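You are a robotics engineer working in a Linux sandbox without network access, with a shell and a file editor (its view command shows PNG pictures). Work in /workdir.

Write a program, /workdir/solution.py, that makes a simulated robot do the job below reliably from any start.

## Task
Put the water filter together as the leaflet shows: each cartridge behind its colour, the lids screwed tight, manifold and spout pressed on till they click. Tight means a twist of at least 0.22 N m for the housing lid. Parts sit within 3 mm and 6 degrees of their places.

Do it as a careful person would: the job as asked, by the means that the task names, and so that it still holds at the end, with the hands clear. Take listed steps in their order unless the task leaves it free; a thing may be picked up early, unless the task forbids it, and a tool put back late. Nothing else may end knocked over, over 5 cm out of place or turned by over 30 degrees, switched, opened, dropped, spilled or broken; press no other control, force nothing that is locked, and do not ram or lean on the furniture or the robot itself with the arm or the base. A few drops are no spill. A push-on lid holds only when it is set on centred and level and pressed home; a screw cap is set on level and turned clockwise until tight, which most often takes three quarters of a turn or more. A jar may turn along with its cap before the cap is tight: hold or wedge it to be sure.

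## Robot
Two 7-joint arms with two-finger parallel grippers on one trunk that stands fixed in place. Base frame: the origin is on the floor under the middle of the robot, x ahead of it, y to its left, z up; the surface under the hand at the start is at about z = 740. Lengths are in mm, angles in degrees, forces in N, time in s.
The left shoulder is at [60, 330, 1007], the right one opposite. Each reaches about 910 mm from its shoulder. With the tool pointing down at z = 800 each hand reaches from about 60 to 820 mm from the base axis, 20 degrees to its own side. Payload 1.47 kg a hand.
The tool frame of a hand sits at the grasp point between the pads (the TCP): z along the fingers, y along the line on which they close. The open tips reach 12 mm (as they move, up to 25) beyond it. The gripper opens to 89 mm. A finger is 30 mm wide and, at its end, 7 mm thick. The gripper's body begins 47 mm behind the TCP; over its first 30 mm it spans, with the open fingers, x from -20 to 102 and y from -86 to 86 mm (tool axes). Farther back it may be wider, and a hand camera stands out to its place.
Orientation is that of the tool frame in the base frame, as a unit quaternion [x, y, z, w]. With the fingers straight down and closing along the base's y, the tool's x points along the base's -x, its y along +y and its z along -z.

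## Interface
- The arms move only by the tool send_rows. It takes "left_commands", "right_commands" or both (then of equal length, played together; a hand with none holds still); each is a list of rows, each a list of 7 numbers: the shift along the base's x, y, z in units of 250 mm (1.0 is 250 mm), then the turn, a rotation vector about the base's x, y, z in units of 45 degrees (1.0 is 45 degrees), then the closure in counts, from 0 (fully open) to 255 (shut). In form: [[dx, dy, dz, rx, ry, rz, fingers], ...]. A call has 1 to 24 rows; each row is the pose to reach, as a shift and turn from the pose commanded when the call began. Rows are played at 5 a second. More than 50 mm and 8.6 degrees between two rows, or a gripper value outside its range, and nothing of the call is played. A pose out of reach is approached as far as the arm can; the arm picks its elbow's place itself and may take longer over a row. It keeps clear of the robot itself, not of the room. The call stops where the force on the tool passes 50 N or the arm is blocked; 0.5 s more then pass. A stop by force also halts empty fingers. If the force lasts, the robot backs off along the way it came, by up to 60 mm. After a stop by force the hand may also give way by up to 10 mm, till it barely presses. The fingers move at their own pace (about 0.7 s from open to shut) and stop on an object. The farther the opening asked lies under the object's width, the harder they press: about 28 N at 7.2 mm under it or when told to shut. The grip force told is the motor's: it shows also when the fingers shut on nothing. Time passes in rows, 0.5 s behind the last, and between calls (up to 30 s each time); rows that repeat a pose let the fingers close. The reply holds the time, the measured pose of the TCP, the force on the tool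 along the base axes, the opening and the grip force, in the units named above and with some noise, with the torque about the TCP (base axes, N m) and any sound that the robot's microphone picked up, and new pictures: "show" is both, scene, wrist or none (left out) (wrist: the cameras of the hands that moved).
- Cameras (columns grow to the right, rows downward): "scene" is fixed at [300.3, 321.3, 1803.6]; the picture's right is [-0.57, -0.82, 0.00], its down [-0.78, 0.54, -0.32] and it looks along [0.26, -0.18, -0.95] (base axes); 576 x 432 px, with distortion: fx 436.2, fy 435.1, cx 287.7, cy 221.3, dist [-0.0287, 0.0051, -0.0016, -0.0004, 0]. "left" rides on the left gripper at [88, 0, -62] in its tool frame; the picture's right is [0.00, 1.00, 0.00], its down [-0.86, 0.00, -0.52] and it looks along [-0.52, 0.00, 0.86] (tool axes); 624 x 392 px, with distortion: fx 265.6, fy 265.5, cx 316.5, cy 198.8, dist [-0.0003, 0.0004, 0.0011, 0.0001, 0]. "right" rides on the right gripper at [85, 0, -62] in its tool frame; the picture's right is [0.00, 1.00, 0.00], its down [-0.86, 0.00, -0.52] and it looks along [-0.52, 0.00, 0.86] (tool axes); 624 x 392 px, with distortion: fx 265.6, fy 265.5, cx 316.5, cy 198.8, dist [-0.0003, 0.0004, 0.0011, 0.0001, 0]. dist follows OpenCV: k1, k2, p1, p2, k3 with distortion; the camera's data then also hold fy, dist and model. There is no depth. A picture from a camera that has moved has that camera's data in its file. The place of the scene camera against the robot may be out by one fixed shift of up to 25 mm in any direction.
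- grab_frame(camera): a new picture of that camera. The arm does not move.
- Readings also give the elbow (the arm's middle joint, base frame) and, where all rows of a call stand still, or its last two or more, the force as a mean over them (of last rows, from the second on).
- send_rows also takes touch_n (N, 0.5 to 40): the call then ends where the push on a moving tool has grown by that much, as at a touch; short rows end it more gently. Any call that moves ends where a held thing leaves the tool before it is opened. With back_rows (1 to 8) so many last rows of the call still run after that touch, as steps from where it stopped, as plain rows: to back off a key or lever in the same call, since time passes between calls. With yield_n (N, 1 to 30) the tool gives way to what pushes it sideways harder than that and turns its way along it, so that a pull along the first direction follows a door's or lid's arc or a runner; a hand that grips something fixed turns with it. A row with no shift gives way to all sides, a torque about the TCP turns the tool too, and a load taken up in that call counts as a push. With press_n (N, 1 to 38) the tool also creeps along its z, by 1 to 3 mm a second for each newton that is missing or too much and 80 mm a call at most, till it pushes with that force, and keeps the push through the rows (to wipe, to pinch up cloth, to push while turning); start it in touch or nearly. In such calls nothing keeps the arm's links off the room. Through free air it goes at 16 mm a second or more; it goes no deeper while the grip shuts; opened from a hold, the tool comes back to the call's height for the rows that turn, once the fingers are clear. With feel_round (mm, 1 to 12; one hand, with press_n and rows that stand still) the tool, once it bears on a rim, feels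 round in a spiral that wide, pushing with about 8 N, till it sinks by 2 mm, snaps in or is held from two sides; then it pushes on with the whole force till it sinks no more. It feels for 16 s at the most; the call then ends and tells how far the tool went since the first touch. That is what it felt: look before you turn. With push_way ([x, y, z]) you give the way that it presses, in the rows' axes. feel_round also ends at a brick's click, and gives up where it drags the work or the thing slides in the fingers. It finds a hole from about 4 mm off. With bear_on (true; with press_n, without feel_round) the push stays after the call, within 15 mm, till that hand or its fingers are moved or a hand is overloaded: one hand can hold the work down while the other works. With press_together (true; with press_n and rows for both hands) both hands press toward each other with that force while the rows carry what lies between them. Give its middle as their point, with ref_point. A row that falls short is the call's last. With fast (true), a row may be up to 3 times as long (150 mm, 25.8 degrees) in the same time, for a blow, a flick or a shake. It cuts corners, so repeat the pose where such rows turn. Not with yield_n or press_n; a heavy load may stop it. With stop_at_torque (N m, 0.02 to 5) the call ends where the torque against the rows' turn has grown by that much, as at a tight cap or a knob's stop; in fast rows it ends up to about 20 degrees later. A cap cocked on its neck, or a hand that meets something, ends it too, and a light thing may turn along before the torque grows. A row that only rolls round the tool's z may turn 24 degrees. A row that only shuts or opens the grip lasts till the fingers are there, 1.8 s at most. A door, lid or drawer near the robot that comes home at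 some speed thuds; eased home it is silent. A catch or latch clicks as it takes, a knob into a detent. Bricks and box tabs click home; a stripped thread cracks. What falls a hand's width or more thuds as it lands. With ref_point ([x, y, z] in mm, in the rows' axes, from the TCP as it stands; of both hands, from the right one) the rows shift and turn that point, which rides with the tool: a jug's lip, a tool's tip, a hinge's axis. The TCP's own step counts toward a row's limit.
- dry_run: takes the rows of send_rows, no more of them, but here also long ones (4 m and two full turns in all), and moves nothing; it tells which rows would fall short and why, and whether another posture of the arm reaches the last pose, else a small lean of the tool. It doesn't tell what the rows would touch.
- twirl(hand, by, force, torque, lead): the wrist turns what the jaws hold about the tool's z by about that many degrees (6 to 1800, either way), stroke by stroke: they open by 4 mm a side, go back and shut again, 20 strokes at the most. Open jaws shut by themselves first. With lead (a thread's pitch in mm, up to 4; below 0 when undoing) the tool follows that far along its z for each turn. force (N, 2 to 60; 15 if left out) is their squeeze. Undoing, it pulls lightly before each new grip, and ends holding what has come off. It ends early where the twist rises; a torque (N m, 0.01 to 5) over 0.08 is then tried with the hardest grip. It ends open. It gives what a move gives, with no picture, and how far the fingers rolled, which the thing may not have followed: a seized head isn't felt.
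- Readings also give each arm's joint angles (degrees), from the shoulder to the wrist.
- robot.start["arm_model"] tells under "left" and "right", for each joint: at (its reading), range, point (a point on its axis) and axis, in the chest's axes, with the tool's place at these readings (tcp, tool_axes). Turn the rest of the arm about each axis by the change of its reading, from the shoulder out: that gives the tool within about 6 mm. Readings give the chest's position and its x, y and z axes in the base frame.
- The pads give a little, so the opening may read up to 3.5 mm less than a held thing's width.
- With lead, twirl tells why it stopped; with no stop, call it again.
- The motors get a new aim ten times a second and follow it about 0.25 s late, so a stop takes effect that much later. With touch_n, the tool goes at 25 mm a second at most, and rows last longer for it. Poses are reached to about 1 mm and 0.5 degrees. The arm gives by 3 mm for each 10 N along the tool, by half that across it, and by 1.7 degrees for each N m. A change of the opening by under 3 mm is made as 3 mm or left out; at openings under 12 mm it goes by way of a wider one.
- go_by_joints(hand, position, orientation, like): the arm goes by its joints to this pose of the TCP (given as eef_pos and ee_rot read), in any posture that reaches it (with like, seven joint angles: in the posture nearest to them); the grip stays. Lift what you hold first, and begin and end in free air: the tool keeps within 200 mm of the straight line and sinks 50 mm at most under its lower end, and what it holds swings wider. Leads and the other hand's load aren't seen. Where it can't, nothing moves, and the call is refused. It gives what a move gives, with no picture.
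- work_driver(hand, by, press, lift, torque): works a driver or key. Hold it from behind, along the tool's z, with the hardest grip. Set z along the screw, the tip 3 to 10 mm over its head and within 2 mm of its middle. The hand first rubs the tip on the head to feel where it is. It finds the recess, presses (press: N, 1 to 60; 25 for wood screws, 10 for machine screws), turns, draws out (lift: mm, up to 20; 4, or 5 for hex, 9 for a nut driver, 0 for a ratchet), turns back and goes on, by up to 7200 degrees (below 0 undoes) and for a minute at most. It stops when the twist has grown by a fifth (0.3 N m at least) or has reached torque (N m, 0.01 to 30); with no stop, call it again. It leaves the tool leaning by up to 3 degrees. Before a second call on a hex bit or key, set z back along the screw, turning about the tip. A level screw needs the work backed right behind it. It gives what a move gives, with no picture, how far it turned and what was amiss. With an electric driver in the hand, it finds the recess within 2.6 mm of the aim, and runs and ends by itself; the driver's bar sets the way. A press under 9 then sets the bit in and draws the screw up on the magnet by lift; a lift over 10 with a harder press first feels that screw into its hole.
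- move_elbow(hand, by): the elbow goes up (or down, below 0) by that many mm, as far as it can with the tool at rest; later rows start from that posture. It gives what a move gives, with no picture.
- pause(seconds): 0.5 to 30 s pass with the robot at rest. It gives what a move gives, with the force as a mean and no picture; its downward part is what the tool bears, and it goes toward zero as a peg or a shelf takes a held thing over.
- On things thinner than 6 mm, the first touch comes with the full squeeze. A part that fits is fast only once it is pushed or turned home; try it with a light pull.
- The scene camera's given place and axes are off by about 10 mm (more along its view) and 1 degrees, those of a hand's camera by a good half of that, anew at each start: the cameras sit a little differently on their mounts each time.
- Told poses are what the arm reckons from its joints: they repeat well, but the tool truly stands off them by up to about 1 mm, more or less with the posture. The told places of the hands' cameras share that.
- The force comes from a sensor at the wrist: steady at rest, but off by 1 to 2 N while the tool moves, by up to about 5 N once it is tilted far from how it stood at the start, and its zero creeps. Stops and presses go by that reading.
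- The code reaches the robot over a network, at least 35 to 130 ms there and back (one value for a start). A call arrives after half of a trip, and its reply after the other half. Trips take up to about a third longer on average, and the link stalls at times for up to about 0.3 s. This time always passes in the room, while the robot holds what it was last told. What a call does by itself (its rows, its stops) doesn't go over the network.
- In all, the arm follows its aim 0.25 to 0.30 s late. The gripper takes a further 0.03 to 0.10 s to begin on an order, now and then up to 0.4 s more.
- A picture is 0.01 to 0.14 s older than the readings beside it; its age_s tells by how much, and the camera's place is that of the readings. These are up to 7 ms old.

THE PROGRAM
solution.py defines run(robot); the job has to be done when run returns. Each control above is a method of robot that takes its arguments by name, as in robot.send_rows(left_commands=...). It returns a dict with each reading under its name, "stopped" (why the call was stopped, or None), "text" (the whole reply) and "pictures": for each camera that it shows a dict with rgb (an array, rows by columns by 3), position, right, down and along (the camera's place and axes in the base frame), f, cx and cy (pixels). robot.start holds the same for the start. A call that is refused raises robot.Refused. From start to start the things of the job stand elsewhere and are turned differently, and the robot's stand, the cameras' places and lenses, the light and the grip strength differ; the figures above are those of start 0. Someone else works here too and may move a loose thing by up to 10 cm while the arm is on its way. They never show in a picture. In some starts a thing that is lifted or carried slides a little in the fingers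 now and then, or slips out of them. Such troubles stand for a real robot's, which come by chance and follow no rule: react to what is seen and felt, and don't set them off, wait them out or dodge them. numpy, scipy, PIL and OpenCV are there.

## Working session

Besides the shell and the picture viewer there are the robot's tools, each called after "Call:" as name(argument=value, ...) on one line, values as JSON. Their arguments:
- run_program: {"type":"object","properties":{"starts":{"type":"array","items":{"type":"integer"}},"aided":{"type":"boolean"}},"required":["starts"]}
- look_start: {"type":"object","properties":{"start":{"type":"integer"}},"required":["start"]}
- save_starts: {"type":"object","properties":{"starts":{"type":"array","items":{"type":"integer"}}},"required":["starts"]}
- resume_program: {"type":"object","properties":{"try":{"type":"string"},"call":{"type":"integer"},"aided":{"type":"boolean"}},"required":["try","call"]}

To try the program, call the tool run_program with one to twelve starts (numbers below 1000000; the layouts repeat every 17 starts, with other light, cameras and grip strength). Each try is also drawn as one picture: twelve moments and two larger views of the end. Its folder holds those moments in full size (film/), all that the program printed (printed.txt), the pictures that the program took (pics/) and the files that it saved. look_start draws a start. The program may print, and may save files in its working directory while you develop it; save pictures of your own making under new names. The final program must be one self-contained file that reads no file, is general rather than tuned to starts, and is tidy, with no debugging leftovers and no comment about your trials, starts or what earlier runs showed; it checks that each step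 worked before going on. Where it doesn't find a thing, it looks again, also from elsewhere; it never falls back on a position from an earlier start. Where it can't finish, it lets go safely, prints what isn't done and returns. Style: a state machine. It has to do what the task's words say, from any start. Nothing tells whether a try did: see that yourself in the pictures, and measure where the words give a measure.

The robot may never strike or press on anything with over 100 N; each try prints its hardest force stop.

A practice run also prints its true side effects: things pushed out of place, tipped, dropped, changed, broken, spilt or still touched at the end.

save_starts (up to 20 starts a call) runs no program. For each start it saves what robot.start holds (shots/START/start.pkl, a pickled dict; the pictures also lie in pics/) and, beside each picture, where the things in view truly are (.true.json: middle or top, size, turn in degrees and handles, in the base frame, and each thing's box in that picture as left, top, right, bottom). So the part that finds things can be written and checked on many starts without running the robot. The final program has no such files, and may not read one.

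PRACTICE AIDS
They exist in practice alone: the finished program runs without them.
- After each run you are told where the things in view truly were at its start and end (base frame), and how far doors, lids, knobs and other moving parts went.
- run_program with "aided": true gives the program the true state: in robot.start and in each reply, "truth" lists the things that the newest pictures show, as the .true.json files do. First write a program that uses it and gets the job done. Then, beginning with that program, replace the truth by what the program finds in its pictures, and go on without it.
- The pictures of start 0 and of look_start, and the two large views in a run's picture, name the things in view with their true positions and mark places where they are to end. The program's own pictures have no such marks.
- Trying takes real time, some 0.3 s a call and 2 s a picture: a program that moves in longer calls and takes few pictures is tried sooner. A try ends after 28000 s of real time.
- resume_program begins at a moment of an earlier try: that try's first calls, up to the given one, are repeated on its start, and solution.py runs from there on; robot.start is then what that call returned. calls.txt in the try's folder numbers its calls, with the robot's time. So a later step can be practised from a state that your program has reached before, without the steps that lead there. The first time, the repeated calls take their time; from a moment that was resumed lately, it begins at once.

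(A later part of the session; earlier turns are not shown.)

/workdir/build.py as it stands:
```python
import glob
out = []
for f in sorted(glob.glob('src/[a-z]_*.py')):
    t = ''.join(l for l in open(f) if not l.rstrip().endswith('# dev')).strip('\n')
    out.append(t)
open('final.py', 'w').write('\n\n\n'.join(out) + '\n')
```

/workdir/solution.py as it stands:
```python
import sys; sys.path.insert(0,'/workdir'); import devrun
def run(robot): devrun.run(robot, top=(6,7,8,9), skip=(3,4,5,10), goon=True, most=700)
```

```bash
cd /workdir && sed -n 1,460p src/f_job.py
```

```text
from src.e_plan import *  # dev


# ---------------------------------------------------------------------------------------------
# The job
# ---------------------------------------------------------------------------------------------

LOOKOUTS = {'left': ((430, 330), (520, 520), (430, 110), (600, 330), (360, 560), (600, 100)),
            'right': ((480, -130), (400, -330), (450, 60), (600, -280))}
CLOSE_LOOKS = ((90, TWISTS[0]), (90, 110), (130, 210), (170, 300))
MEETING_HEIGHT, HAND_OVER_GAPE = 945.0, 45
LID_TORQUE = 0.32
MOST_SETBACKS = 24
USELESS_GRIP = 200    # the cost of a grip in which a part cannot be set on
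ASIDES = 1.3 * np.array([0 * X, 0 * X, X, -X, Y, -Y, X + Y, -X - Y, X - Y, Y - X])


class Step:
    """One part to be put at one place of the base."""

    def __init__(self, part, x, spin=0.0):
        self.part, self.x, self.spin = part, x, spin
        self.setbacks, self.fast, self.done = 0, False, False

    def __str__(self):
        return self.part.name + (f' on housing {SLOTS.index(self.x) + 1}' if self.x in SLOTS else '')

    def place(self, base, height, spin=0.0):
        return base @ Pose([self.x, AXIS_Y, height], turn(Z * (self.spin + spin)))


class Job:
    """A state machine: each state is a method that returns the next one."""

    def __init__(self, robot):
        readings = dict(robot.start)
        self.left, self.right = Arm(robot, 'left', readings), Arm(robot, 'right', readings)
        self.arm, self.parked = self.left, set()
        self.cartridges = [Cartridge(colour) for colour in ('white', 'black', 'orange')]
        self.ring, self.lid, self.manifold, self.spout = Ring(), Lid(), Manifold(), Spout()
        self.steps = ([Step(cartridge, x) for cartridge, x in zip(self.cartridges, SLOTS)]
                      + [Step(part, x) for part in (self.ring, self.lid) for x in SLOTS]
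                      + [Step(self.manifold, RISER_X - 115), Step(self.spout, RISER_X, -90)])
        self.step = self.steps[0]
        self.bases = {}             # the base's pose as each arm sees it
        self.leaflet = None         # where the room that is left to the leaflet begins
        self.trays = {}             # the trays' poses, by the arm on whose side they stand
        self.loose = {step.part: [] for step in self.steps}
        self.views = []             # the latest pictures of the part to be picked
        self.chosen = None          # that part's pose
        self.held = None            # its pose in the tool while it is in the fingers
        self.shunned = []           # grips that have failed on it
        self.misses = 0             # how often it has met a rim since it was picked
        self.lost_at = None         # where it was last, if it has gone astray

    def run(self):
        setbacks = (self.recover, self.drag, self.put_down, self.lift_off, self.level_ring, self.regrip)
        state = self.survey
        while state != self.finish:
            self.step.setbacks += state in setbacks
            try:
                state = state() if self.step.setbacks < MOST_SETBACKS else self.finish
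            except Trouble as trouble:
                print(f'{self.step}: {trouble}')
                state = self.recover
        self.finish()

    # ----- what is known of the table -----

    @property
    def part(self):
        return self.step.part

    @property
    def base(self):
        return self.bases.get(self.arm) or next(iter(self.bases.values()))

    @property
    def pads(self):
        """The place in the tool about which a held part may tip."""
        return Pose(Z * (tip_length(self.part.width) - 6))

    def furniture(self):
        """Obstacles other than the loose parts."""
        blocks = base_blocks(self.base)
        for arm, tray in self.trays.items():
            blocks += tray_blocks(tray, rails=arm is self.left)
        for step in self.steps:
            if step.done:
                blocks += part_blocks(step.part, step.place(self.base, step.part.home))
        return blocks

    def obstacles(self, but=None):
        blocks = self.furniture() + leaflet_blocks(self.leaflet)
        for part, poses in self.loose.items():
            for pose in poses:
                if pose is not but:
                    blocks += part_blocks(part, pose)
        return blocks

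    def grounded(self, part, pose):
        """A fitted pose, set right on what carries the part."""
        if self.is_perched(part, pose):
            return pose
        if part is not self.ring:
            height = ground(self.furniture(), pose.p[None])[0]
            stands = part is not self.spout and pose.tilt < part.most_tilt and abs(height - pose.p[2]) < 10
            return pose.at_height(height) if stands else pose
        if pose.tilt < 3.5:
            pose = Pose(pose.p)
        wall = pose @ spots(circle([0, 0, 0], part.radius, 64))
        above = np.min(wall[:, 2] - 2.5 - ground(self.furniture(), wall, 0.5))
        return pose + Z * -np.clip(above, -3, 3)

    def area(self, middle, radius):
        """A square of the table, short of the leaflet, as a function that gives a grid of any step."""
        def grid(step):
            points = level_grid(np.array([middle[0], middle[1], 0.0]), radius, step).reshape(-1, 3)
            x, y, _ = (self.leaflet.inverse() @ points).T
            return points[(y < np.where(np.abs(x) < 215, 0, 200)) & (y > -440) & (np.abs(x) < 660)]
        return grid

    def screens(self):
        """The corners of the tall things that may hide a fallen part."""
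        housings = [self.base @ spots(*(circle([x, AXIS_Y, z], 25, 8) for z in (60, NECK_TOP))) for x in SLOTS]
        return housings + [step.place(self.base, step.part.home) @ step.part.skin for step in self.steps if step.done]

    def is_perched(self, part, pose):
        """Whether a part lies on top of the housings without belonging there."""
        centre = pose @ part.centre
        homes = [step.place(self.base, part.home) for step in self.steps if step.done and step.part is part]
        return centre[2] > TABLE + 85 and all(norm(centre - home @ part.centre) > 10 for home in homes)

    def perched(self, part, views, area, hints):
        """The pose of a part that has fallen on top of the housings, in a list."""
        def perches(step):
            points = area(step)
            x, y, _ = (self.base.inverse() @ points).T
            return np.vstack([points[(np.abs(x) < 150) & (np.abs(y - AXIS_Y) < 50)] + Z * z for z in (70, 90, 110)])

        return [pose for aspect in part.fallen_aspects()
                for pose in aspect.locate(views, [*hints, *aspect.search(views, perches)],
                                          functools.partial(self.is_perched, part), part.perched_fit)][:1]

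    def lying(self, part, views, area, fallen, hints):
        """The poses of the parts of one kind that stand or lie about."""
        for view, screen in itertools.product(views, self.screens() if fallen else ()):
            view.hide(view.camera.inverse() @ screen)
        guesses = self.holder_poses(fallen) if part is self.spout else part.search(views, area)
        found = part.locate(views, guesses)
        for aspect in part.fallen_aspects() if fallen else ():
            found += [pose for pose in aspect.locate(views, [*hints, *aspect.search(views, area)])
                      if not any(part.is_same(pose, other) for other in found)]
            del found[1 + sum(step.part is part for step in self.steps):]
        return [self.grounded(part, pose) for pose in found]

    def note(self, part, views, middle, radius, fallen=False, hints=()):
        """Looks for a part in some pictures, and keeps what is found in place of older sightings."""
        area = self.area(middle, radius)
        found = fallen and self.perched(part, views, area, hints) or self.lying(part, views, area, fallen, hints)
        self.loose[part] = found + [pose for pose in self.loose[part]
                                    if not any(part.is_same(pose, new) for new in found)]
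        return found

    def holder_poses(self, fallen):
        """How the spout may stand in its holder, into which it may also have fallen back."""
        if self.right not in self.trays:
            return []
        turns = itertools.product((0, 12), range(0, 360, 10)) if fallen else [(0, 0)]
        return [self.trays[self.right] @ self.spout.holder @ Pose(Z * z, turn(Z * yaw)) for z, yaw in turns]

    def note_tray(self, views):
        """Finds the tray on the working arm's side of the base."""
        tray = Tray()
        middle = self.base @ [-310 * self.arm.side, 0, 0]
        for pose in tray.locate(views, tray.search(views, self.area(middle, 170)))[:1]:
            quarters = round((bearing(self.base.R[:, 0]) - bearing(pose.R[:, 0])) / 90)
            self.trays[self.arm] = pose @ Pose(R=turn(Z * 90 * quarters))

    # ----- getting about -----

    def check_hold(self):
        if self.held and self.arm.opening < 2:
            self.held, self.lost_at = None, self.arm.pose @ self.held @ self.part.centre
            raise Trouble('it slipped out of the fingers')

    def arrive(self, unstopped, goal):
        self.check_hold()
        if not unstopped or norm(self.arm.pose.p - goal.p) > 12:
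            self.step.setbacks += 4 if self.held else 0
            raise Trouble('the arm did not get through')

    def go(self, goal):
        self.arrive(self.arm.go(goal), goal)

    def hand_points(self):
        """Points all over the hand and what it holds, in the tool frame."""
        if not self.held:
            return gripper_points(round(self.arm.width))
        return np.vstack([gripper_points(round(self.part.width)), self.held @ self.part.skin])

    @property
    def droop(self):
        """How far the free end of a load may sag when it is held well off its middle."""
        return max(0, abs((self.held @ self.part.centre)[0]) - 40)

    def clear_heights(self, tools):
        """For each tool pose, the least height at which the hand and its load are over all that is near."""
        if not self.bases:
            return np.full(len(tools), 1000.0)
        blocks, points = self.obstacles(), self.hand_points()
        margin, gap = (22, 14 + self.droop) if self.held else (35, 25)
        return np.array([tool.p[2] + gap + np.max(ground(blocks, tool @ points, margin) - (tool @ points)[:, 2])
                         for tool in tools])

    def travel(self, goal):
        """Goes to a pose over whatever stands in the way; a load is carried no higher than need be."""
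        arm, stride = self.arm, 30 if self.held else 40
        line = [arm.within_reach(tool) for tool in arm.way_to(goal, stride)]
        heights = self.clear_heights(line)
        if self.held:
            heights = np.maximum(heights, min(line[0].p[2], goal.p[2]))
        else:
            heights = np.maximum(heights.max(), [tool.p[2] for tool in line])
        heights = np.minimum(np.maximum.accumulate(heights), np.maximum.accumulate(heights[::-1])[::-1])
        way = [arm.pose]

        def add(tool):
            count = math.ceil(max(norm(tool.p - way[-1].p) / 45, 1))
            way.extend(Pose(p, tool.R) for p in np.linspace(way[-1].p, tool.p, count + 1)[1:])

        for k, (tool, next_tool) in enumerate(itertools.pairwise(line)):
            height = max(heights[k], heights[k + 1]) if self.held else heights[k]
            if abs(height - way[-1].p[2]) > 8 and (self.held or k == 0):
                add(arm.within_reach(tool.at_height(height)))
                add(way[-1])
            add(arm.within_reach(next_tool.at_height(height if self.held else heights[k + 1])))
        if norm(way[-1].p - goal.p) > 8:
            add(way[-1])
        add(goal)
        self.arrive(arm.follow(way), goal)

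    def approach(self, goal):
        """Comes down on a pose by feel, with the fingers narrowed where there is little room."""
        if room(self.obstacles(), goal @ self.hand_points()) < 10:
            self.arm.set_width(min(self.arm.width, self.part.gape))
        self.travel(self.over(goal.at_height(max(goal.p[2], TABLE + 125))))
        self.arrive(self.arm.go(goal, 5, touch_n=8), goal)

    def hover(self, point, twist=TWISTS[0]):
        return self.arm.within_reach(Pose(point, attitude(self.arm.yaw_for(twist, np.array(point)))))

    def other(self, arm):
        return self.right if arm is self.left else self.left

    def out_of_the_way(self):
        return self.hover([330, 500 * self.arm.side, LOOKOUT_HEIGHT], 60)

    def park(self, arm):
        if arm not in self.parked:
            self.arm = arm
            self.travel(self.out_of_the_way())
            self.parked.add(arm)

    def use(self, arm):
        """Makes an arm the working one, with the other out of its way."""
        self.park(self.other(arm))
        self.parked.discard(arm)
        self.arm = arm
        self.unwind()

    def unwind(self):
        """Gives a wound-up arm its usual posture back, in free air."""
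        if self.arm.wound:
            with contextlib.suppress(Trouble):
                self.travel(self.arm.home)
            if self.arm.pose.p[2] > TABLE + 220:
                self.arm.unwind()

    def nearest_arm(self, point):
        return self.left if point[1] > 0 else self.right

    def look_out(self, place):
        self.arm.width = FULLY_OPEN
        self.travel(self.hover([*place, LOOKOUT_HEIGHT]))
        return look(self.arm)

    def facing_labels(self, point):
        """The yaw at which the camera stands most nearly on the side of the labels."""
        twist = wrap(self.arm.side * (bearing(self.base.R[:, 1]) - self.arm.azimuth(point)))
        return self.arm.yaw_for(max(twist, TWISTS[0] + 2), point)

    def over(self, tool):
        """A pose raised, if need be, till the hand is clear of everything."""
        return self.arm.within_reach(tool.at_height(max(tool.p[2], *self.clear_heights([tool]))))

    def note_base(self, view):
        """Measures the base anew, by the parts that the next one is set on or else by the labels."""
        below = {self.manifold: self.lid, self.spout: self.manifold}.get(self.part)
        feet = [step.place(Pose(), below.home).p for step in self.steps if step.part is below]

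        def supports(eye):
            return np.vstack([below.outline(eye - foot) + np.r_[foot, 0, 0, 0] for foot in feet])

        def attempts():
            if feet:
                yield self.base, supports, below.signal
            yield self.base, label_outline, 'rgb'
            for guess in spot_base(view, self.base.p, 250):
                yield guess, label_outline, 'rgb'

        for guess, outline, signal in attempts():
            base, quality = refine(guess, (4, 4, 0, 0, 0, 1), outline, [view], signal=signal)
            if quality > 0.6:
                step = np.r_[base.p - self.base.p, turn_vector(base.R @ self.base.R.T)]
                self.bases = {arm: pose.nudged(step) for arm, pose in self.bases.items()}
                return True
        return False

    def look_at_base(self):
        """Takes a picture in which the base is measured: from here, or else from before its labels."""
        for aside in (None, 0, -110, 110):
            if aside is not None:
                point = self.base @ [22 + aside, -135 if self.part is self.manifold else -50, 200]
                yaw = yaw_and_lean(self.arm.pose.R)[0] if self.part is self.manifold else self.facing_labels(point)
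                self.travel(self.over(Pose(point, attitude(yaw))))
            view = look(self.arm)
            if self.note_base(view):
                return view
        raise Trouble('the base is not to be seen')

    # ----- planning -----

    def placing_tool(self, arm, held, height):
        """The handiest tool pose that holds the part over its place, or None."""
        options, facing = [], bearing(self.bases[arm].R[:, 1])
        lean = norm(swing(held.R[:, 2], -Z))
        if lean > MOST_LEAN + 2 or held.inverse().p[2] < self.part.lowest_grip:
            return None
        for spin in range(0, 360, 10) if self.part.round else (0,):
            tool = self.step.place(self.bases[arm], height, spin) @ held.inverse()
            if in_range(arm, tool):
                cost = abs(wrap(yaw_and_lean(tool.R)[0] - facing)) + 3 * max(0, 15 - arm.spare_reach(tool))
                options.append((cost, spin, tool))
        points = gripper_points(self.part.gape)
        points = points[points[:, 2] < -20]
        for _, _, tool in sorted(options):
            if lean < 20 or room(self.obstacles(), (tool + Z * (self.part.seat - height)) @ points) > 8:
                return tool
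        return None

    def plan_grip(self, arm, pose):
        """The best grip on the part for an arm, as (cost, tool pose); None if there is none."""
        part = self.part
        if part is self.lid and arm.spare_reach(Pose(self.step.place(self.base, 150).p, DOWN)) < 0:
            return None
        blocks = np.array(self.obstacles(but=pose))
        gaps = side_gaps(blocks, pose.p[None])[0]
        blocks = blocks[gaps <= max(170 if pose.tilt < 40 else 400, gaps.min())]
        points = gripper_points(part.gape)
        options = []
        for tool, cost in part.grips(pose, arm, blocks):
            if in_range(arm, tool) and arm.spare_reach(tool + Z * part.lift) >= 0:
                cost += 0.02 * arm.twist(tool) + 0.2 * max(0, 25 - arm.spare_reach(tool))
                failures = sum(norm(tool.p - old.p) < 12 and abs(tool.R[:, 1] @ old.R[:, 1]) > 0.8
                               for old in self.shunned)
                if failures < 3 or part is self.spout:
                    options.append((cost + 25 * failures, len(options), tool))
        best = None
        for cost, _, tool in sorted(options):
            if best and cost >= best[0]:
                break
            gap = room(blocks, tool @ points)
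            cost += 2 * max(0, 10 - gap)
            if gap > part.clearance:
                if part is not self.ring and not self.placing_tool(arm, tool.inverse() @ pose, part.entry + 12):
                    cost += USELESS_GRIP
                best = (cost, tool) if not best or cost < best[0] else best
        return best

    # ----- states -----

    def survey(self):
        """Finds the base, calibrates both hand cameras on it and sees what lies around it."""
        views = []
        for arm, parts in ((self.right, (self.lid, self.manifold, self.spout)),
                           (self.left, (*self.cartridges, self.ring))):
            self.use(arm)
            if arm not in self.bases:
                self.bases[arm] = self.calibrate()
            views += [self.look_out((self.base @ [-x * arm.side, y, 0])[:2]) for x, y in ((260, -170), (430, -110))]
            self.leaflet = Leaflet.centred(self.leaflet, views)
            self.note_tray(views[-2:])
            for view, part in itertools.product(views[-2:], parts):
                self.note(part, [view], self.base @ [-250 * arm.side, 0, 0], 380)
        return self.next_step

    def calibrate(self):
        arm = self.arm
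        rough = list(self.bases.values())
        for place in sorted(LOOKOUTS[arm.name], key=lambda place: abs(place[1] - 100)):
            rough = rough or spot_base(self.look_out(place), [550, place[1]], 400)
        if not rough:
            raise Trouble('the base is not to be seen')
        point, ahead = rough[0] @ [22, LABEL_Y, 200], bearing(rough[0].R[:, 1])
        front = arm.yaw_for(max(wrap(arm.side * (ahead - arm.azimuth(point))), TWISTS[0]), point)
        views = []
        for yaw, rise, lean in ((front, 80, 0), (front, -5, 22), (front, 0, 0),
                                (ahead + 90 * arm.side, 0, 0), (ahead + 275 * arm.side, 0, 0)):
            tool = Pose(point + Z * rise - heading(yaw) * (25 + 2.5 * lean), attitude(yaw, -lean * heading(yaw + 90)))
            self.go(arm.within_reach(tool))
            views.append(look(arm))
        base, quality = calibrate(arm, views, rough[0])
        if quality < 0.45:
            raise Trouble('the camera could not be calibrated')
        behind = (base @ (np.arange(110, 300, 3)[:, None] * Y)) * [1, 1, 0]
        leaflet = Leaflet()
        found = leaflet.locate(views, leaflet.search(views, lambda _: behind))
        self.leaflet = found[0] if found else self.leaflet or base @ Pose(160 * Y)
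        return base

    def next_step(self):
        for step in self.steps:
            if not step.done:
                self.step, self.shunned = step, []
                return self.find
        return self.finish

    def find(self):
        """Chooses a part and an arm for it, and looks at the part from close by."""
        likeliest = self.loose[self.part][:sum(step.part is self.part and not step.done for step in self.steps)]
        likeliest = [pose for pose in likeliest if self.is_perched(self.part, pose)] or likeliest
        plans = [(plan[0] + 0.05 * norm(pose.p - arm.shoulder), k, arm, pose) for k, (arm, pose) in
                 enumerate(itertools.product((self.left, self.right), likeliest))
                 if (plan := self.plan_grip(arm, pose))]
        if plans:
            _, _, arm, pose = min(plans)
        elif likeliest:
            pose = likeliest[0]
            arm = self.nearest_arm(pose.p)
        else:
            return self.sweep
        self.use(arm)
        arm.width, part = FULLY_OPEN, self.part
        upright = part.aspect(pose) is part
        may_roll = 0 if upright else 80
        self.loose[part] = [other for other in self.loose[part] if norm(other.p - pose.p) > may_roll]
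        self.views = []
        for k, tool in enumerate(self.close_looks(pose), 1):
            self.travel(self.over(tool))
            self.views.append(look(arm))
            last = k == len(CLOSE_LOOKS)
            if last or upright and k >= part.looks:
                for new in self.note(part, self.views, pose @ part.centre, 140, fallen=last, hints=[pose]):
                    if part.is_same(new, pose):
                        self.chosen = new
                        return self.find if upright and part.aspect(new) is not part else self.pick
        raise Trouble('it is not where it was seen')

    def close_looks(self, pose):
```

```bash
cd /workdir && sed -n 461,925p src/f_job.py
```

```text
        """Tool poses from which to see the part; a fallen one is seen from both ends and both sides."""
        arm, part = self.arm, self.part
        top = np.array([*(pose @ part.centre)[:2], max(block[6] for block in part_blocks(part, pose))])
        if part.aspect(pose) is part:
            return [self.hover(top + Z * rise, twist + 7 * (self.step.setbacks % 4)) for rise, twist in CLOSE_LOOKS]
        first = arm.twist(Pose(top, attitude(bearing(pose.R[:, 2])))) % 90
        return [self.hover(top + Z * 110 - 70 * heading(arm.yaw_for(twist, top)), twist)
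                for twist in np.clip(first + 90 * np.arange(4), *TWISTS)]

    def seek(self):
        """Looks from all round for a part that has gone astray."""
        point, self.lost_at = self.lost_at, None
        if norm((point - self.step.place(self.base, 0).p)[:2]) < 45 and self.sight_in_place():
            return self.check
        self.use(self.nearest_arm(point))
        self.arm.width = FULLY_OPEN
        views = []
        for twist in (30, 120, 210, 300):
            self.travel(self.over(self.hover([*point[:2], 980], twist)))
            views.append(look(self.arm))
        self.note(self.part, views, point, 250, fallen=True)
        return self.find

    def sweep(self):
        """Looks all over the table for the part."""
        first = self.left if self.part in (*self.cartridges, self.ring) else self.right
        for arm in (first, self.other(first)):
            self.use(arm)
            views = []
            for x, y in LOOKOUTS[arm.name]:
                views.append(self.look_out((x - 25 * (self.step.setbacks % 3), y)))
                self.note(self.part, views[-1:], [x + 120, y], 380)
            self.note_tray(views)
            self.note(self.part, views, [600, 300 * arm.side], 420, fallen=True)
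            if self.loose[self.part]:
                return self.find
        self.step.setbacks += 3
        self.lost_at = self.base @ [SLOTS[self.step.setbacks % 3], AXIS_Y, 0]
        raise Trouble('it is nowhere to be seen')

    def pick(self):
        """Grips the chosen part, after a last look from just above, and lifts it."""
        arm, part, pose = self.arm, self.part, self.chosen
        plan = self.plan_grip(arm, pose)
        if not plan:
            return self.drag
        tool, aspect = plan[1], part.aspect(pose)
        self.approach(self.above(tool, pose))
        view = look(arm)
        if aspect.refine(pose, [view], (1, 1, 1, 1, 1, 1))[1] < 0.85 * aspect.good_fit:
            raise Trouble('it is not where it was seen')
        grip = pose.inverse() @ tool
        pose = self.grounded(part, aspect.refine(pose, self.views + [view])[0])
        tool = pose @ grip if part is not self.ring and aspect is part else Pose((pose @ grip).p, tool.R)
        self.shunned.append(tool)
        unloaded = self.grasp(tool, pose)
        self.misses, arm.clicked, start = 0, False, arm.pose
        for rise, stride in ((8, 3), (30, 4), (part.lift, 40)):
            arm.go(start + Z * rise, stride)
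            if (unloaded - arm.force)[2] > 3.5:
                arm.go(start, 4)
                self.let_go()
                raise Trouble('something came up with it')
        self.loose[part].remove(self.chosen)
        self.check_hold()
        return self.align

    def plan_drag(self):
        """A way toward free room for the chosen part, and the tool pose that sets the shut fingers on it."""
        arm, part, pose = self.arm, self.part, self.chosen
        blocks, skin, hand = np.array(self.obstacles(but=pose)), pose @ part.skin, gripper_points(0)
        skin[:, 2] = max(skin[:, 2].min(), TABLE) + 8

        def worth(way):
            spare = arm.spare_reach(Pose(pose.p + way, DOWN))
            short_of_table_edge = way[0] + max(0, pose.p[0] - self.base.p[0] + 130)
            return (sum(room(blocks, skin + way * share) for share in (0.2, 0.5, 0.8))
                    + min(0, spare - 30) / 2 + 3 * min(0, spare + 90) + 2 * min(0, short_of_table_edge))

        outward = arm.azimuth(pose.p)
        leans = [0 * X] + [lean * heading(outward + 30 + 60 * k) for lean in (20, 40, MOST_LEAN) for k in range(6)]
        end = box_corners([-15, -7, tip_length(0)], [15, 7, tip_length(0)])
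        for way in sorted((50 * heading(angle) for angle in range(0, 360, 15)), key=worth, reverse=True)[:6]:
            options = []
            for spot, yaw, lean in itertools.product(part.handles(pose, unit(way)), range(0, 360, 30), leans):
                tool = Pose(R=attitude(outward + yaw, lean))
                corners = tool @ end
                tool += spot - corners[corners[:, 2] < corners[:, 2].min() + 1].mean(0)
                if in_range(arm, tool + Z * 35) and in_range(arm, tool) and in_range(arm, tool + way):
                    gap = min(room(blocks, tool @ hand), room(blocks, tool @ hand + way), 12)
                    if gap >= 2:
                        options.append((norm(lean) / 10 + norm(spot - pose @ part.centre) / 20 - gap, tool))
            if options:
                return way, min(options, key=lambda option: option[0])[1]
        raise Trouble('there is no way to grip it')

    def drag(self):
        """Draws a part that is too hemmed in to be gripped toward free room, under the tips of the shut fingers."""
        arm, part, pose = self.arm, self.part, self.chosen
        way, tool = self.plan_drag()
        arm.set_width(0)
        self.approach(tool + Z * 35)
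        arm.lower(tool + Z * -8, 2.5)
        arm.go(arm.pose + way, 3, press_n=4, push_way=[0, 0, -1])
        arm.settle(arm.pose + Z * 35)
        self.loose[part].remove(pose)
        self.loose[part].insert(0, pose + way / 2)
        return self.find

    def above(self, tool, pose):
        """A gripping pose, raised till the fingers are over the part."""
        top = max(block[6] for block in part_blocks(self.part, pose))
        return self.arm.within_reach(tool + Z * (top + 12 - np.min((tool @ gripper_points(self.part.gape))[:, 2])))

    def grasp(self, tool, pose):
        """Closes the fingers on the part; gives the force that the wrist felt before."""
        arm, part = self.arm, self.part
        arm.set_width(part.gape)
        arm.settle(self.above(tool, pose))
        unloaded = arm.force
        if part is self.ring:
            beyond = 5 if part.is_steep(pose) else 1.5
            arm.settle(tool + tool.R[:, 2] * -9)
            missing = arm.lower(tool + tool.R[:, 2] * beyond, 2, 1.2) - beyond
        else:
            missing = arm.lower(tool, 3, 4)
        if missing > 2.5:
            raise Trouble('the fingers met something on their way down')
        arm.set_width(0)
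        if not part.is_gripped(arm.opening):
            raise Trouble('the fingers did not close on it')
        self.held = part.centred(arm.pose.inverse() @ pose)
        return unloaded

    def measure_hold(self, view):
        """Sees how the part sits in the fingers; it is taken to have slid only where that fits clearly better."""
        part, pads = self.part, self.pads
        camera = self.arm.camera.inverse()
        outline = part.held_outline if norm(swing(self.held.R[:, 2], -Z)) < 30 else part.fallen_outline

        def fitted(held, slack):
            def moved(x):
                return pads.nudged(x) @ pads.inverse() @ held
            x, quality = fit(lambda x, _: camera @ moved(x), slack, outline, [view], (8, 5, 3, 2), part.signal)
            return quality, moved(x)

        quality, held = fitted(self.held, part.slack)
        if quality < 0.8:
            for slide, angle in itertools.product(range(-12, 21, 4), (0, -8, 8)):
                slid = pads.nudged(np.r_[-slide * self.held.R[:, 2], 0, angle, 0]) @ pads.inverse() @ self.held
                option = fitted(slid, np.maximum(part.slack, (1, 0, 3, 0, 5 if angle else 0, 0)))
                if option[0] - 0.12 - 0.01 * abs(angle) > quality:
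                    quality, held = option[0] - 0.12 - 0.01 * abs(angle), option[1]
        if part is self.ring or norm(held.p - self.held.p) > 1.6:
            self.held = held
        return quality

    def align(self):
        """Brings the part just over its place, by a picture that shows both."""
        arm, part = self.arm, self.part
        if part is self.ring and (self.measure_hold(look(arm)) < 0.3 or norm(swing(self.held.R[:, 2], -Z)) > 12):
            return self.put_down
        if part is self.manifold and norm(swing(self.held.R[:, 2], -Z)) > 60:
            return self.hand_over
        if not self.placing_tool(arm, self.held, part.entry + 14):
            return self.put_down
        tool = self.over_place()
        for _ in range(4):
            self.travel(tool + self.base.R @ part.lookout)
            view = self.look_at_base()
            if part is not self.spout:
                self.measure_hold(view)
            tool, last = self.over_place(), tool
            if norm(tool.p - last.p) < 4:
                break
        self.travel(tool + Z * part.lookout[2])
        arm.settle(tool + ASIDES[self.misses % len(ASIDES)] + Z * (part.lookout[2] - 4), self.held.p)
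        self.check_hold()
        return self.set_on

    def offer(self):
        """Holds the manifold level between the arms, its top toward the other hand.

        Gives that hand's grip on it, with the camera on the far side, where the wrist has room to roll.
        """
        arm, part = self.arm, self.part
        other_side = unit(Z - arm.side * Y)
        square = Pose(R=min((grip.R for grip, _ in part.bar_grips(-self.held.R[2])),
                            key=lambda R: norm(turn_vector(self.held.R @ R))))
        turns = [turn(X * -45 * arm.side) @ attitude(yaw) @ square.R.T for yaw in (0, 180)]
        pose = Pose(R=max(turns, key=lambda R: R[:, 2] @ other_side))
        pose += np.array([min(self.base.p[0], 560), 0, MEETING_HEIGHT]) - pose @ part.centre
        self.travel(pose @ self.held.inverse())
        pose = arm.pose @ self.held
        grips = [pose @ grip for grip, _ in part.bar_grips(other_side @ pose.R)]
        return max((tool for tool in grips if tool.R[0, 0] > 0), key=lambda tool: abs(tool.p[0] - arm.pose.p[0]))

    def hand_over(self):
        """Passes an overturned manifold to the other hand, which takes it a quarter turn nearer to its top."""
        giver, taker, part = self.arm, self.other(self.arm), self.part
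        tool, back = self.offer(), Pose(-130 * Z)
        taker.unwind()
        taker.width = HAND_OVER_GAPE
        if taker.go(tool @ back) and taker.lower(tool, 4, 4) < 2.5:
            taker.set_width(0)
        taken = part.is_gripped(taker.opening)
        if taken:
            self.held = part.centred(taker.pose.inverse() @ giver.pose @ self.held)
        keeper, self.arm = (taker, giver) if taken else (giver, taker)
        self.arm.set_width(HAND_OVER_GAPE)
        self.arm.go(self.arm.pose @ back)
        self.arm.go(self.out_of_the_way())
        self.arm, self.parked = keeper, {self.arm}
        self.check_hold()
        return self.hand_over if taken and norm(swing(self.held.R[:, 2], -Z)) > 60 else self.put_down

    def over_place(self):
        tool = self.placing_tool(self.arm, self.held, self.part.entry + 14)
        if not tool:
            raise Trouble('its place is out of reach')
        return tool

    def free_places(self):
        """Roomy places within easy reach, the best first."""
        blocks = np.array(self.obstacles())
        tall = blocks[blocks[:, 6] > TRAY_FLOOR]
        places = [tray @ [x, y, TRAY_FLOOR - TABLE] for tray in self.trays.values()
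                  for x, y in itertools.product(range(-90, 91, 30), repeat=2)]
        places += [self.base @ [x, 115, 0] for x in range(-120, 121, 30)]

        def worth(place):
            return (min(side_gaps(tall, place[None]).min(), 70) - 0.02 * norm(place - self.arm.pose.p)
                    + min(0, self.arm.spare_reach(Pose(place + Z * 60, DOWN)) - 30))

        return sorted(places, key=worth, reverse=True)[:40]

    def parking_tools(self):
        """Tool poses that stand the part on a free place, or else lay it there with its top toward the arm."""
        arm, part, blocks = self.arm, self.part, np.array(self.obstacles())
        skin, hand = self.held @ part.skin, gripper_points(part.gape)
        axis = DOWN @ self.held.R[:, 2]
        righting = swing(axis, Z)
        tilt = norm(righting)
        leans = sorted({min(tilt, MOST_LEAN), *range(-MOST_LEAN, MOST_LEAN + 1, 4)},
                       key=lambda lean: abs(tilt - lean) - 90 if abs(tilt - lean) < part.topples else
                       abs(tilt - lean - 90))
        places = self.free_places()
        for fall, lean in itertools.product((5, 25), leans):
            R = turn(unit(righting) * lean) @ DOWN
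            lowest, lowest_of_hand = (skin @ R[2]).min(), (hand @ R[2]).min()
            for place in places if lowest < lowest_of_hand + fall else ():
                stands = abs(tilt - lean) < part.topples
                best_yaw = arm.yaw_for(90, place) if stands else arm.azimuth(place) + 180 - bearing(axis)
                for yaw in sorted(range(-180, 180, 30), key=abs):
                    tool = Pose(R=turn(Z * (best_yaw + yaw)) @ R)
                    tool += place - (tool @ self.held @ part.centre) * [1, 1, 0] - Z * min(lowest, lowest_of_hand)
                    if in_range(arm, tool + Z * 30) and room(blocks, tool @ np.vstack([hand, skin])) > 8:
                        yield tool
                        break

    def parking_tool(self):
        """The first way to put the part down from which it can be gripped well, without folding the arm right up."""
        options = []
        for tool in itertools.islice(self.parking_tools(), 40):
            cost, grip = self.plan_grip(self.arm, tool @ self.held) or (USELESS_GRIP, tool)
            options.append((cost >= USELESS_GRIP, max(0, self.arm.spare_reach(grip) - 330), len(options), tool))
            if not any(options[-1][:2]):
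                break
        if not options:
            raise Trouble('there is no place to put it down')
        return min(options)[3]

    def put_down(self):
        """Puts the part down on a free place, to grip it anew."""
        self.shunned = []
        tool = self.parking_tool()
        self.travel(tool + Z * 22)
        self.arm.lower(tool + Z * -5, 2)
        self.check_hold()
        self.loose[self.part].insert(0, self.grounded(self.part, self.arm.pose @ self.held))
        self.let_go()
        return self.find

    def let_go(self):
        """Opens the fingers and draws them back along their length."""
        self.arm.set_width(self.part.gape)
        self.held = None
        forward = self.arm.pose.R[:, 2]
        self.go(self.arm.within_reach(self.arm.pose + forward * 30 / forward[2]))

    def height_held(self):
        """The height of the held part's foot above the table."""
        return (self.arm.pose @ self.held.p)[2] - TABLE

    def set_on(self):
        """Lowers the part onto its place by feel."""
        arm, part = self.arm, self.part
        seat = arm.pose + Z * (part.seat - self.height_held())
        if part is self.ring:
            arm.lower(seat + Z * -2, 2, 1.5)
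            self.check_hold()
            return self.release
        arm.lower(seat + Z * max(part.entry - part.seat - 10, -2), 3)
        self.check_hold()
        if part is self.spout and self.height_held() > part.seat + part.drop:
            return self.feel_in
        if self.height_held() < part.entry - 2.5:
            arm.lower(arm.pose.at_height(seat.p[2] - 2), 6, 4)
        self.check_hold()
        return self.lift_off if self.height_held() > part.seat + part.drop else self.fastening()

    def feel_in(self):
        """Feels for the spout's socket; where that is found tells how the spout has tipped in the fingers.

        A straight push comes first, since feeling round inside the socket would spin the spout.
        """
        arm = self.arm
        rim = self.height_held()
        arm.stay(6, press_n=8, push_way=[0, 0, -1])
        if self.height_held() > rim - 2:
            arm.stay(3, press_n=8, feel_round=6, push_way=[0, 0, -1])
        if self.height_held() < rim - 2:
            place = self.step.place(self.base, self.height_held())
            aside = (arm.pose.inverse() @ place.p - self.held.p)[0]
            if abs(aside) > 2:
                tipped = Pose(R=turn(Y * math.degrees(aside / (self.held.p[2] - self.pads.p[2]))))
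                self.held = self.pads @ tipped @ self.pads.inverse() @ self.held
                arm.go(Pose(arm.pose @ self.held.p, place.R) @ self.held.inverse(), 2)
        return self.press

    def fastening(self):
        return {self.lid: self.screw, self.manifold: self.press, self.spout: self.press}.get(self.part, self.release)

    def lift_off(self):
        """Lifts a part that has not gone home, to try again a little to the side, unless it is held there."""
        self.misses += 1
        free = self.arm.go(self.arm.pose + Z * (self.part.entry + 14 - self.height_held()), 3, touch_n=7)
        self.check_hold()
        if not free:
            return self.fastening()
        return self.align if self.misses < 5 else self.put_down

    def release(self):
        self.let_go()
        return self.check

    def screw(self):
        """Turns the lid till it is tight; one that is held askew is first gripped anew."""
        arm = self.arm
        if norm(yaw_and_lean(arm.pose.R)[1]) > 1.5 or norm(self.held.p[:2]) > 1.5:
            return self.release
        self.held = None
        reply = arm.command('twirl', hand=arm.name, by=1100, force=25, torque=LID_TORQUE, lead=3)
        self.step.fast = 'torque asked' in str(reply['stopped'])
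        return self.release

    def press(self):
        self.arm.press()
        self.check_hold()
        self.step.fast = self.arm.clicked
        return self.release if self.step.fast else self.lift_off

    def sight_in_place(self):
        """The part's pose on or just over its place, as seen from both sides; None if it is not there."""
        arm, part = self.arm, self.part
        arm.width = FULLY_OPEN
        point = self.step.place(self.base, part.home + max(part.height + 55, 100)).p
        tool = Pose(point, attitude(self.facing_labels(point)))
        near = np.array([-55, 100, 0] if part is self.ring else [0, 50, 0])
        for shift in (near, np.array([-25, 75, -10]), np.array([15, 30, -25])):
            views = []
            for side in (1, -1):
                self.travel(self.over(tool @ Pose(shift * [1, side, 1])))
                views.append(look(arm))
            self.note_base(views[-1])
            home = self.step.place(self.base, part.home)
            spread = (2, 2, 2, 2, 2, 0 if part.round else 2)
            pose, quality = max((refine(guess, spread, part.seated_outline, views, signal=part.signal)
                                 for guess in part.landings(home)), key=lambda fitted: fitted[1])
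            self.quality = quality  # dev
            if quality > 0.38 and agreement(views, part.mark[0], (pose @ part.mark[1])[None])[0] > 0.4:
                return pose
        return None

    def check(self):
        """Looks whether the part is home, and chooses the remedy if it is not."""
        part, step = self.part, self.step
        self.chosen = self.sight_in_place()
        home = step.place(self.base, part.home).p
        if not self.chosen:
            self.lost_at = home
            raise Trouble('it is not in its place')
        if part is self.ring and part.is_steep(self.chosen):
            self.loose[part].insert(0, self.chosen)
            return self.find
        if self.chosen.p[2] > home[2] + 3.5 or self.chosen.tilt > 6:
            return self.level_ring if part is self.ring else self.regrip
        if not step.fast and self.fastening() != self.release:
            return self.regrip
        step.done = True
        return self.next_step

    def regrip(self):
        """Takes hold of a part that stands on its place but is not yet fast."""
        pose = Pose(self.chosen.p, self.step.place(self.base, 0).R)
        grips = [(cost + 0.02 * self.arm.twist(tool), k, tool)
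                 for k, (tool, cost) in enumerate(self.part.top_grips(pose)) if in_range(self.arm, tool)]
        if not grips:
            raise Trouble('there is no way to grip it')
        tool = min(grips)[2]
        self.approach(self.above(tool, pose))
        self.grasp(tool, pose)
        return self.lift_off if self.fastening() == self.release else self.fastening()

    def level_ring(self):
        """Levers a ring that hangs on the neck level by pressing its high side down and outward."""
        arm, ring = self.arm, self.chosen
        axis = self.step.place(self.base, NECK_TOP).p
        high = bearing(-ring.R[:, 2]) if ring.tilt > 6 else bearing(axis - ring.p)
        tools = [Pose(axis + Z * tip_length(41), attitude(high + angle)) for angle in (90, -90)]
        tool = min(tools, key=lambda tool: abs(arm.twist(tool) - 120))
        arm.set_width(41)
        self.travel(tool + Z * 28)
        arm.settle(tool + Z * 11)
        arm.lower(tool, 5, 1)
        arm.set_width(49)
        arm.lower(tool + Z * -12, 5, 1.5)
        self.go(tool + Z * 28)
        return self.check

    def recover(self):
        """Frees the hand, so that the step can be tried again."""
        if not self.held:
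            self.arm.set_width(max(self.arm.width, self.part.gape))
        self.arm.go(self.arm.within_reach(self.arm.pose + Z * 40), 5, touch_n=8)
        self.check_hold()
        self.unwind()
        if self.held:
            return self.put_down
        if len(self.bases) < 2:
            return self.survey
        return self.find if self.lost_at is None else self.seek

    def finish(self):
        """Sets down whatever is still held, takes the hands away and reports."""
        if self.held:
            with contextlib.suppress(Trouble):
                self.put_down()
        if self.held:
            with contextlib.suppress(Trouble):
                self.arm.lower(self.arm.pose.at_height(TABLE + 30), 3, 4)
                self.let_go()
        for arm in (self.arm, self.left, self.right):
            with contextlib.suppress(Trouble):
                self.park(arm)
        undone = [str(step) for step in self.steps if not step.done]
        print('Not done: ' + ', '.join(undone) if undone else 'The water filter is put together.')


def run(robot):
    Job(robot).run()
```

```bash
cd /workdir && python build.py && cp final.py solution.py && cp final.py tmp/solution_102.py && awk 'length>120' final.py | wc -l && grep -n "dev\|truth\|open(" final.py; python -m pyflakes final.py 2>&1 | head; wc -l final.py
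```

```text
0
python3.13: No module named pyflakes
2153 final.py
```

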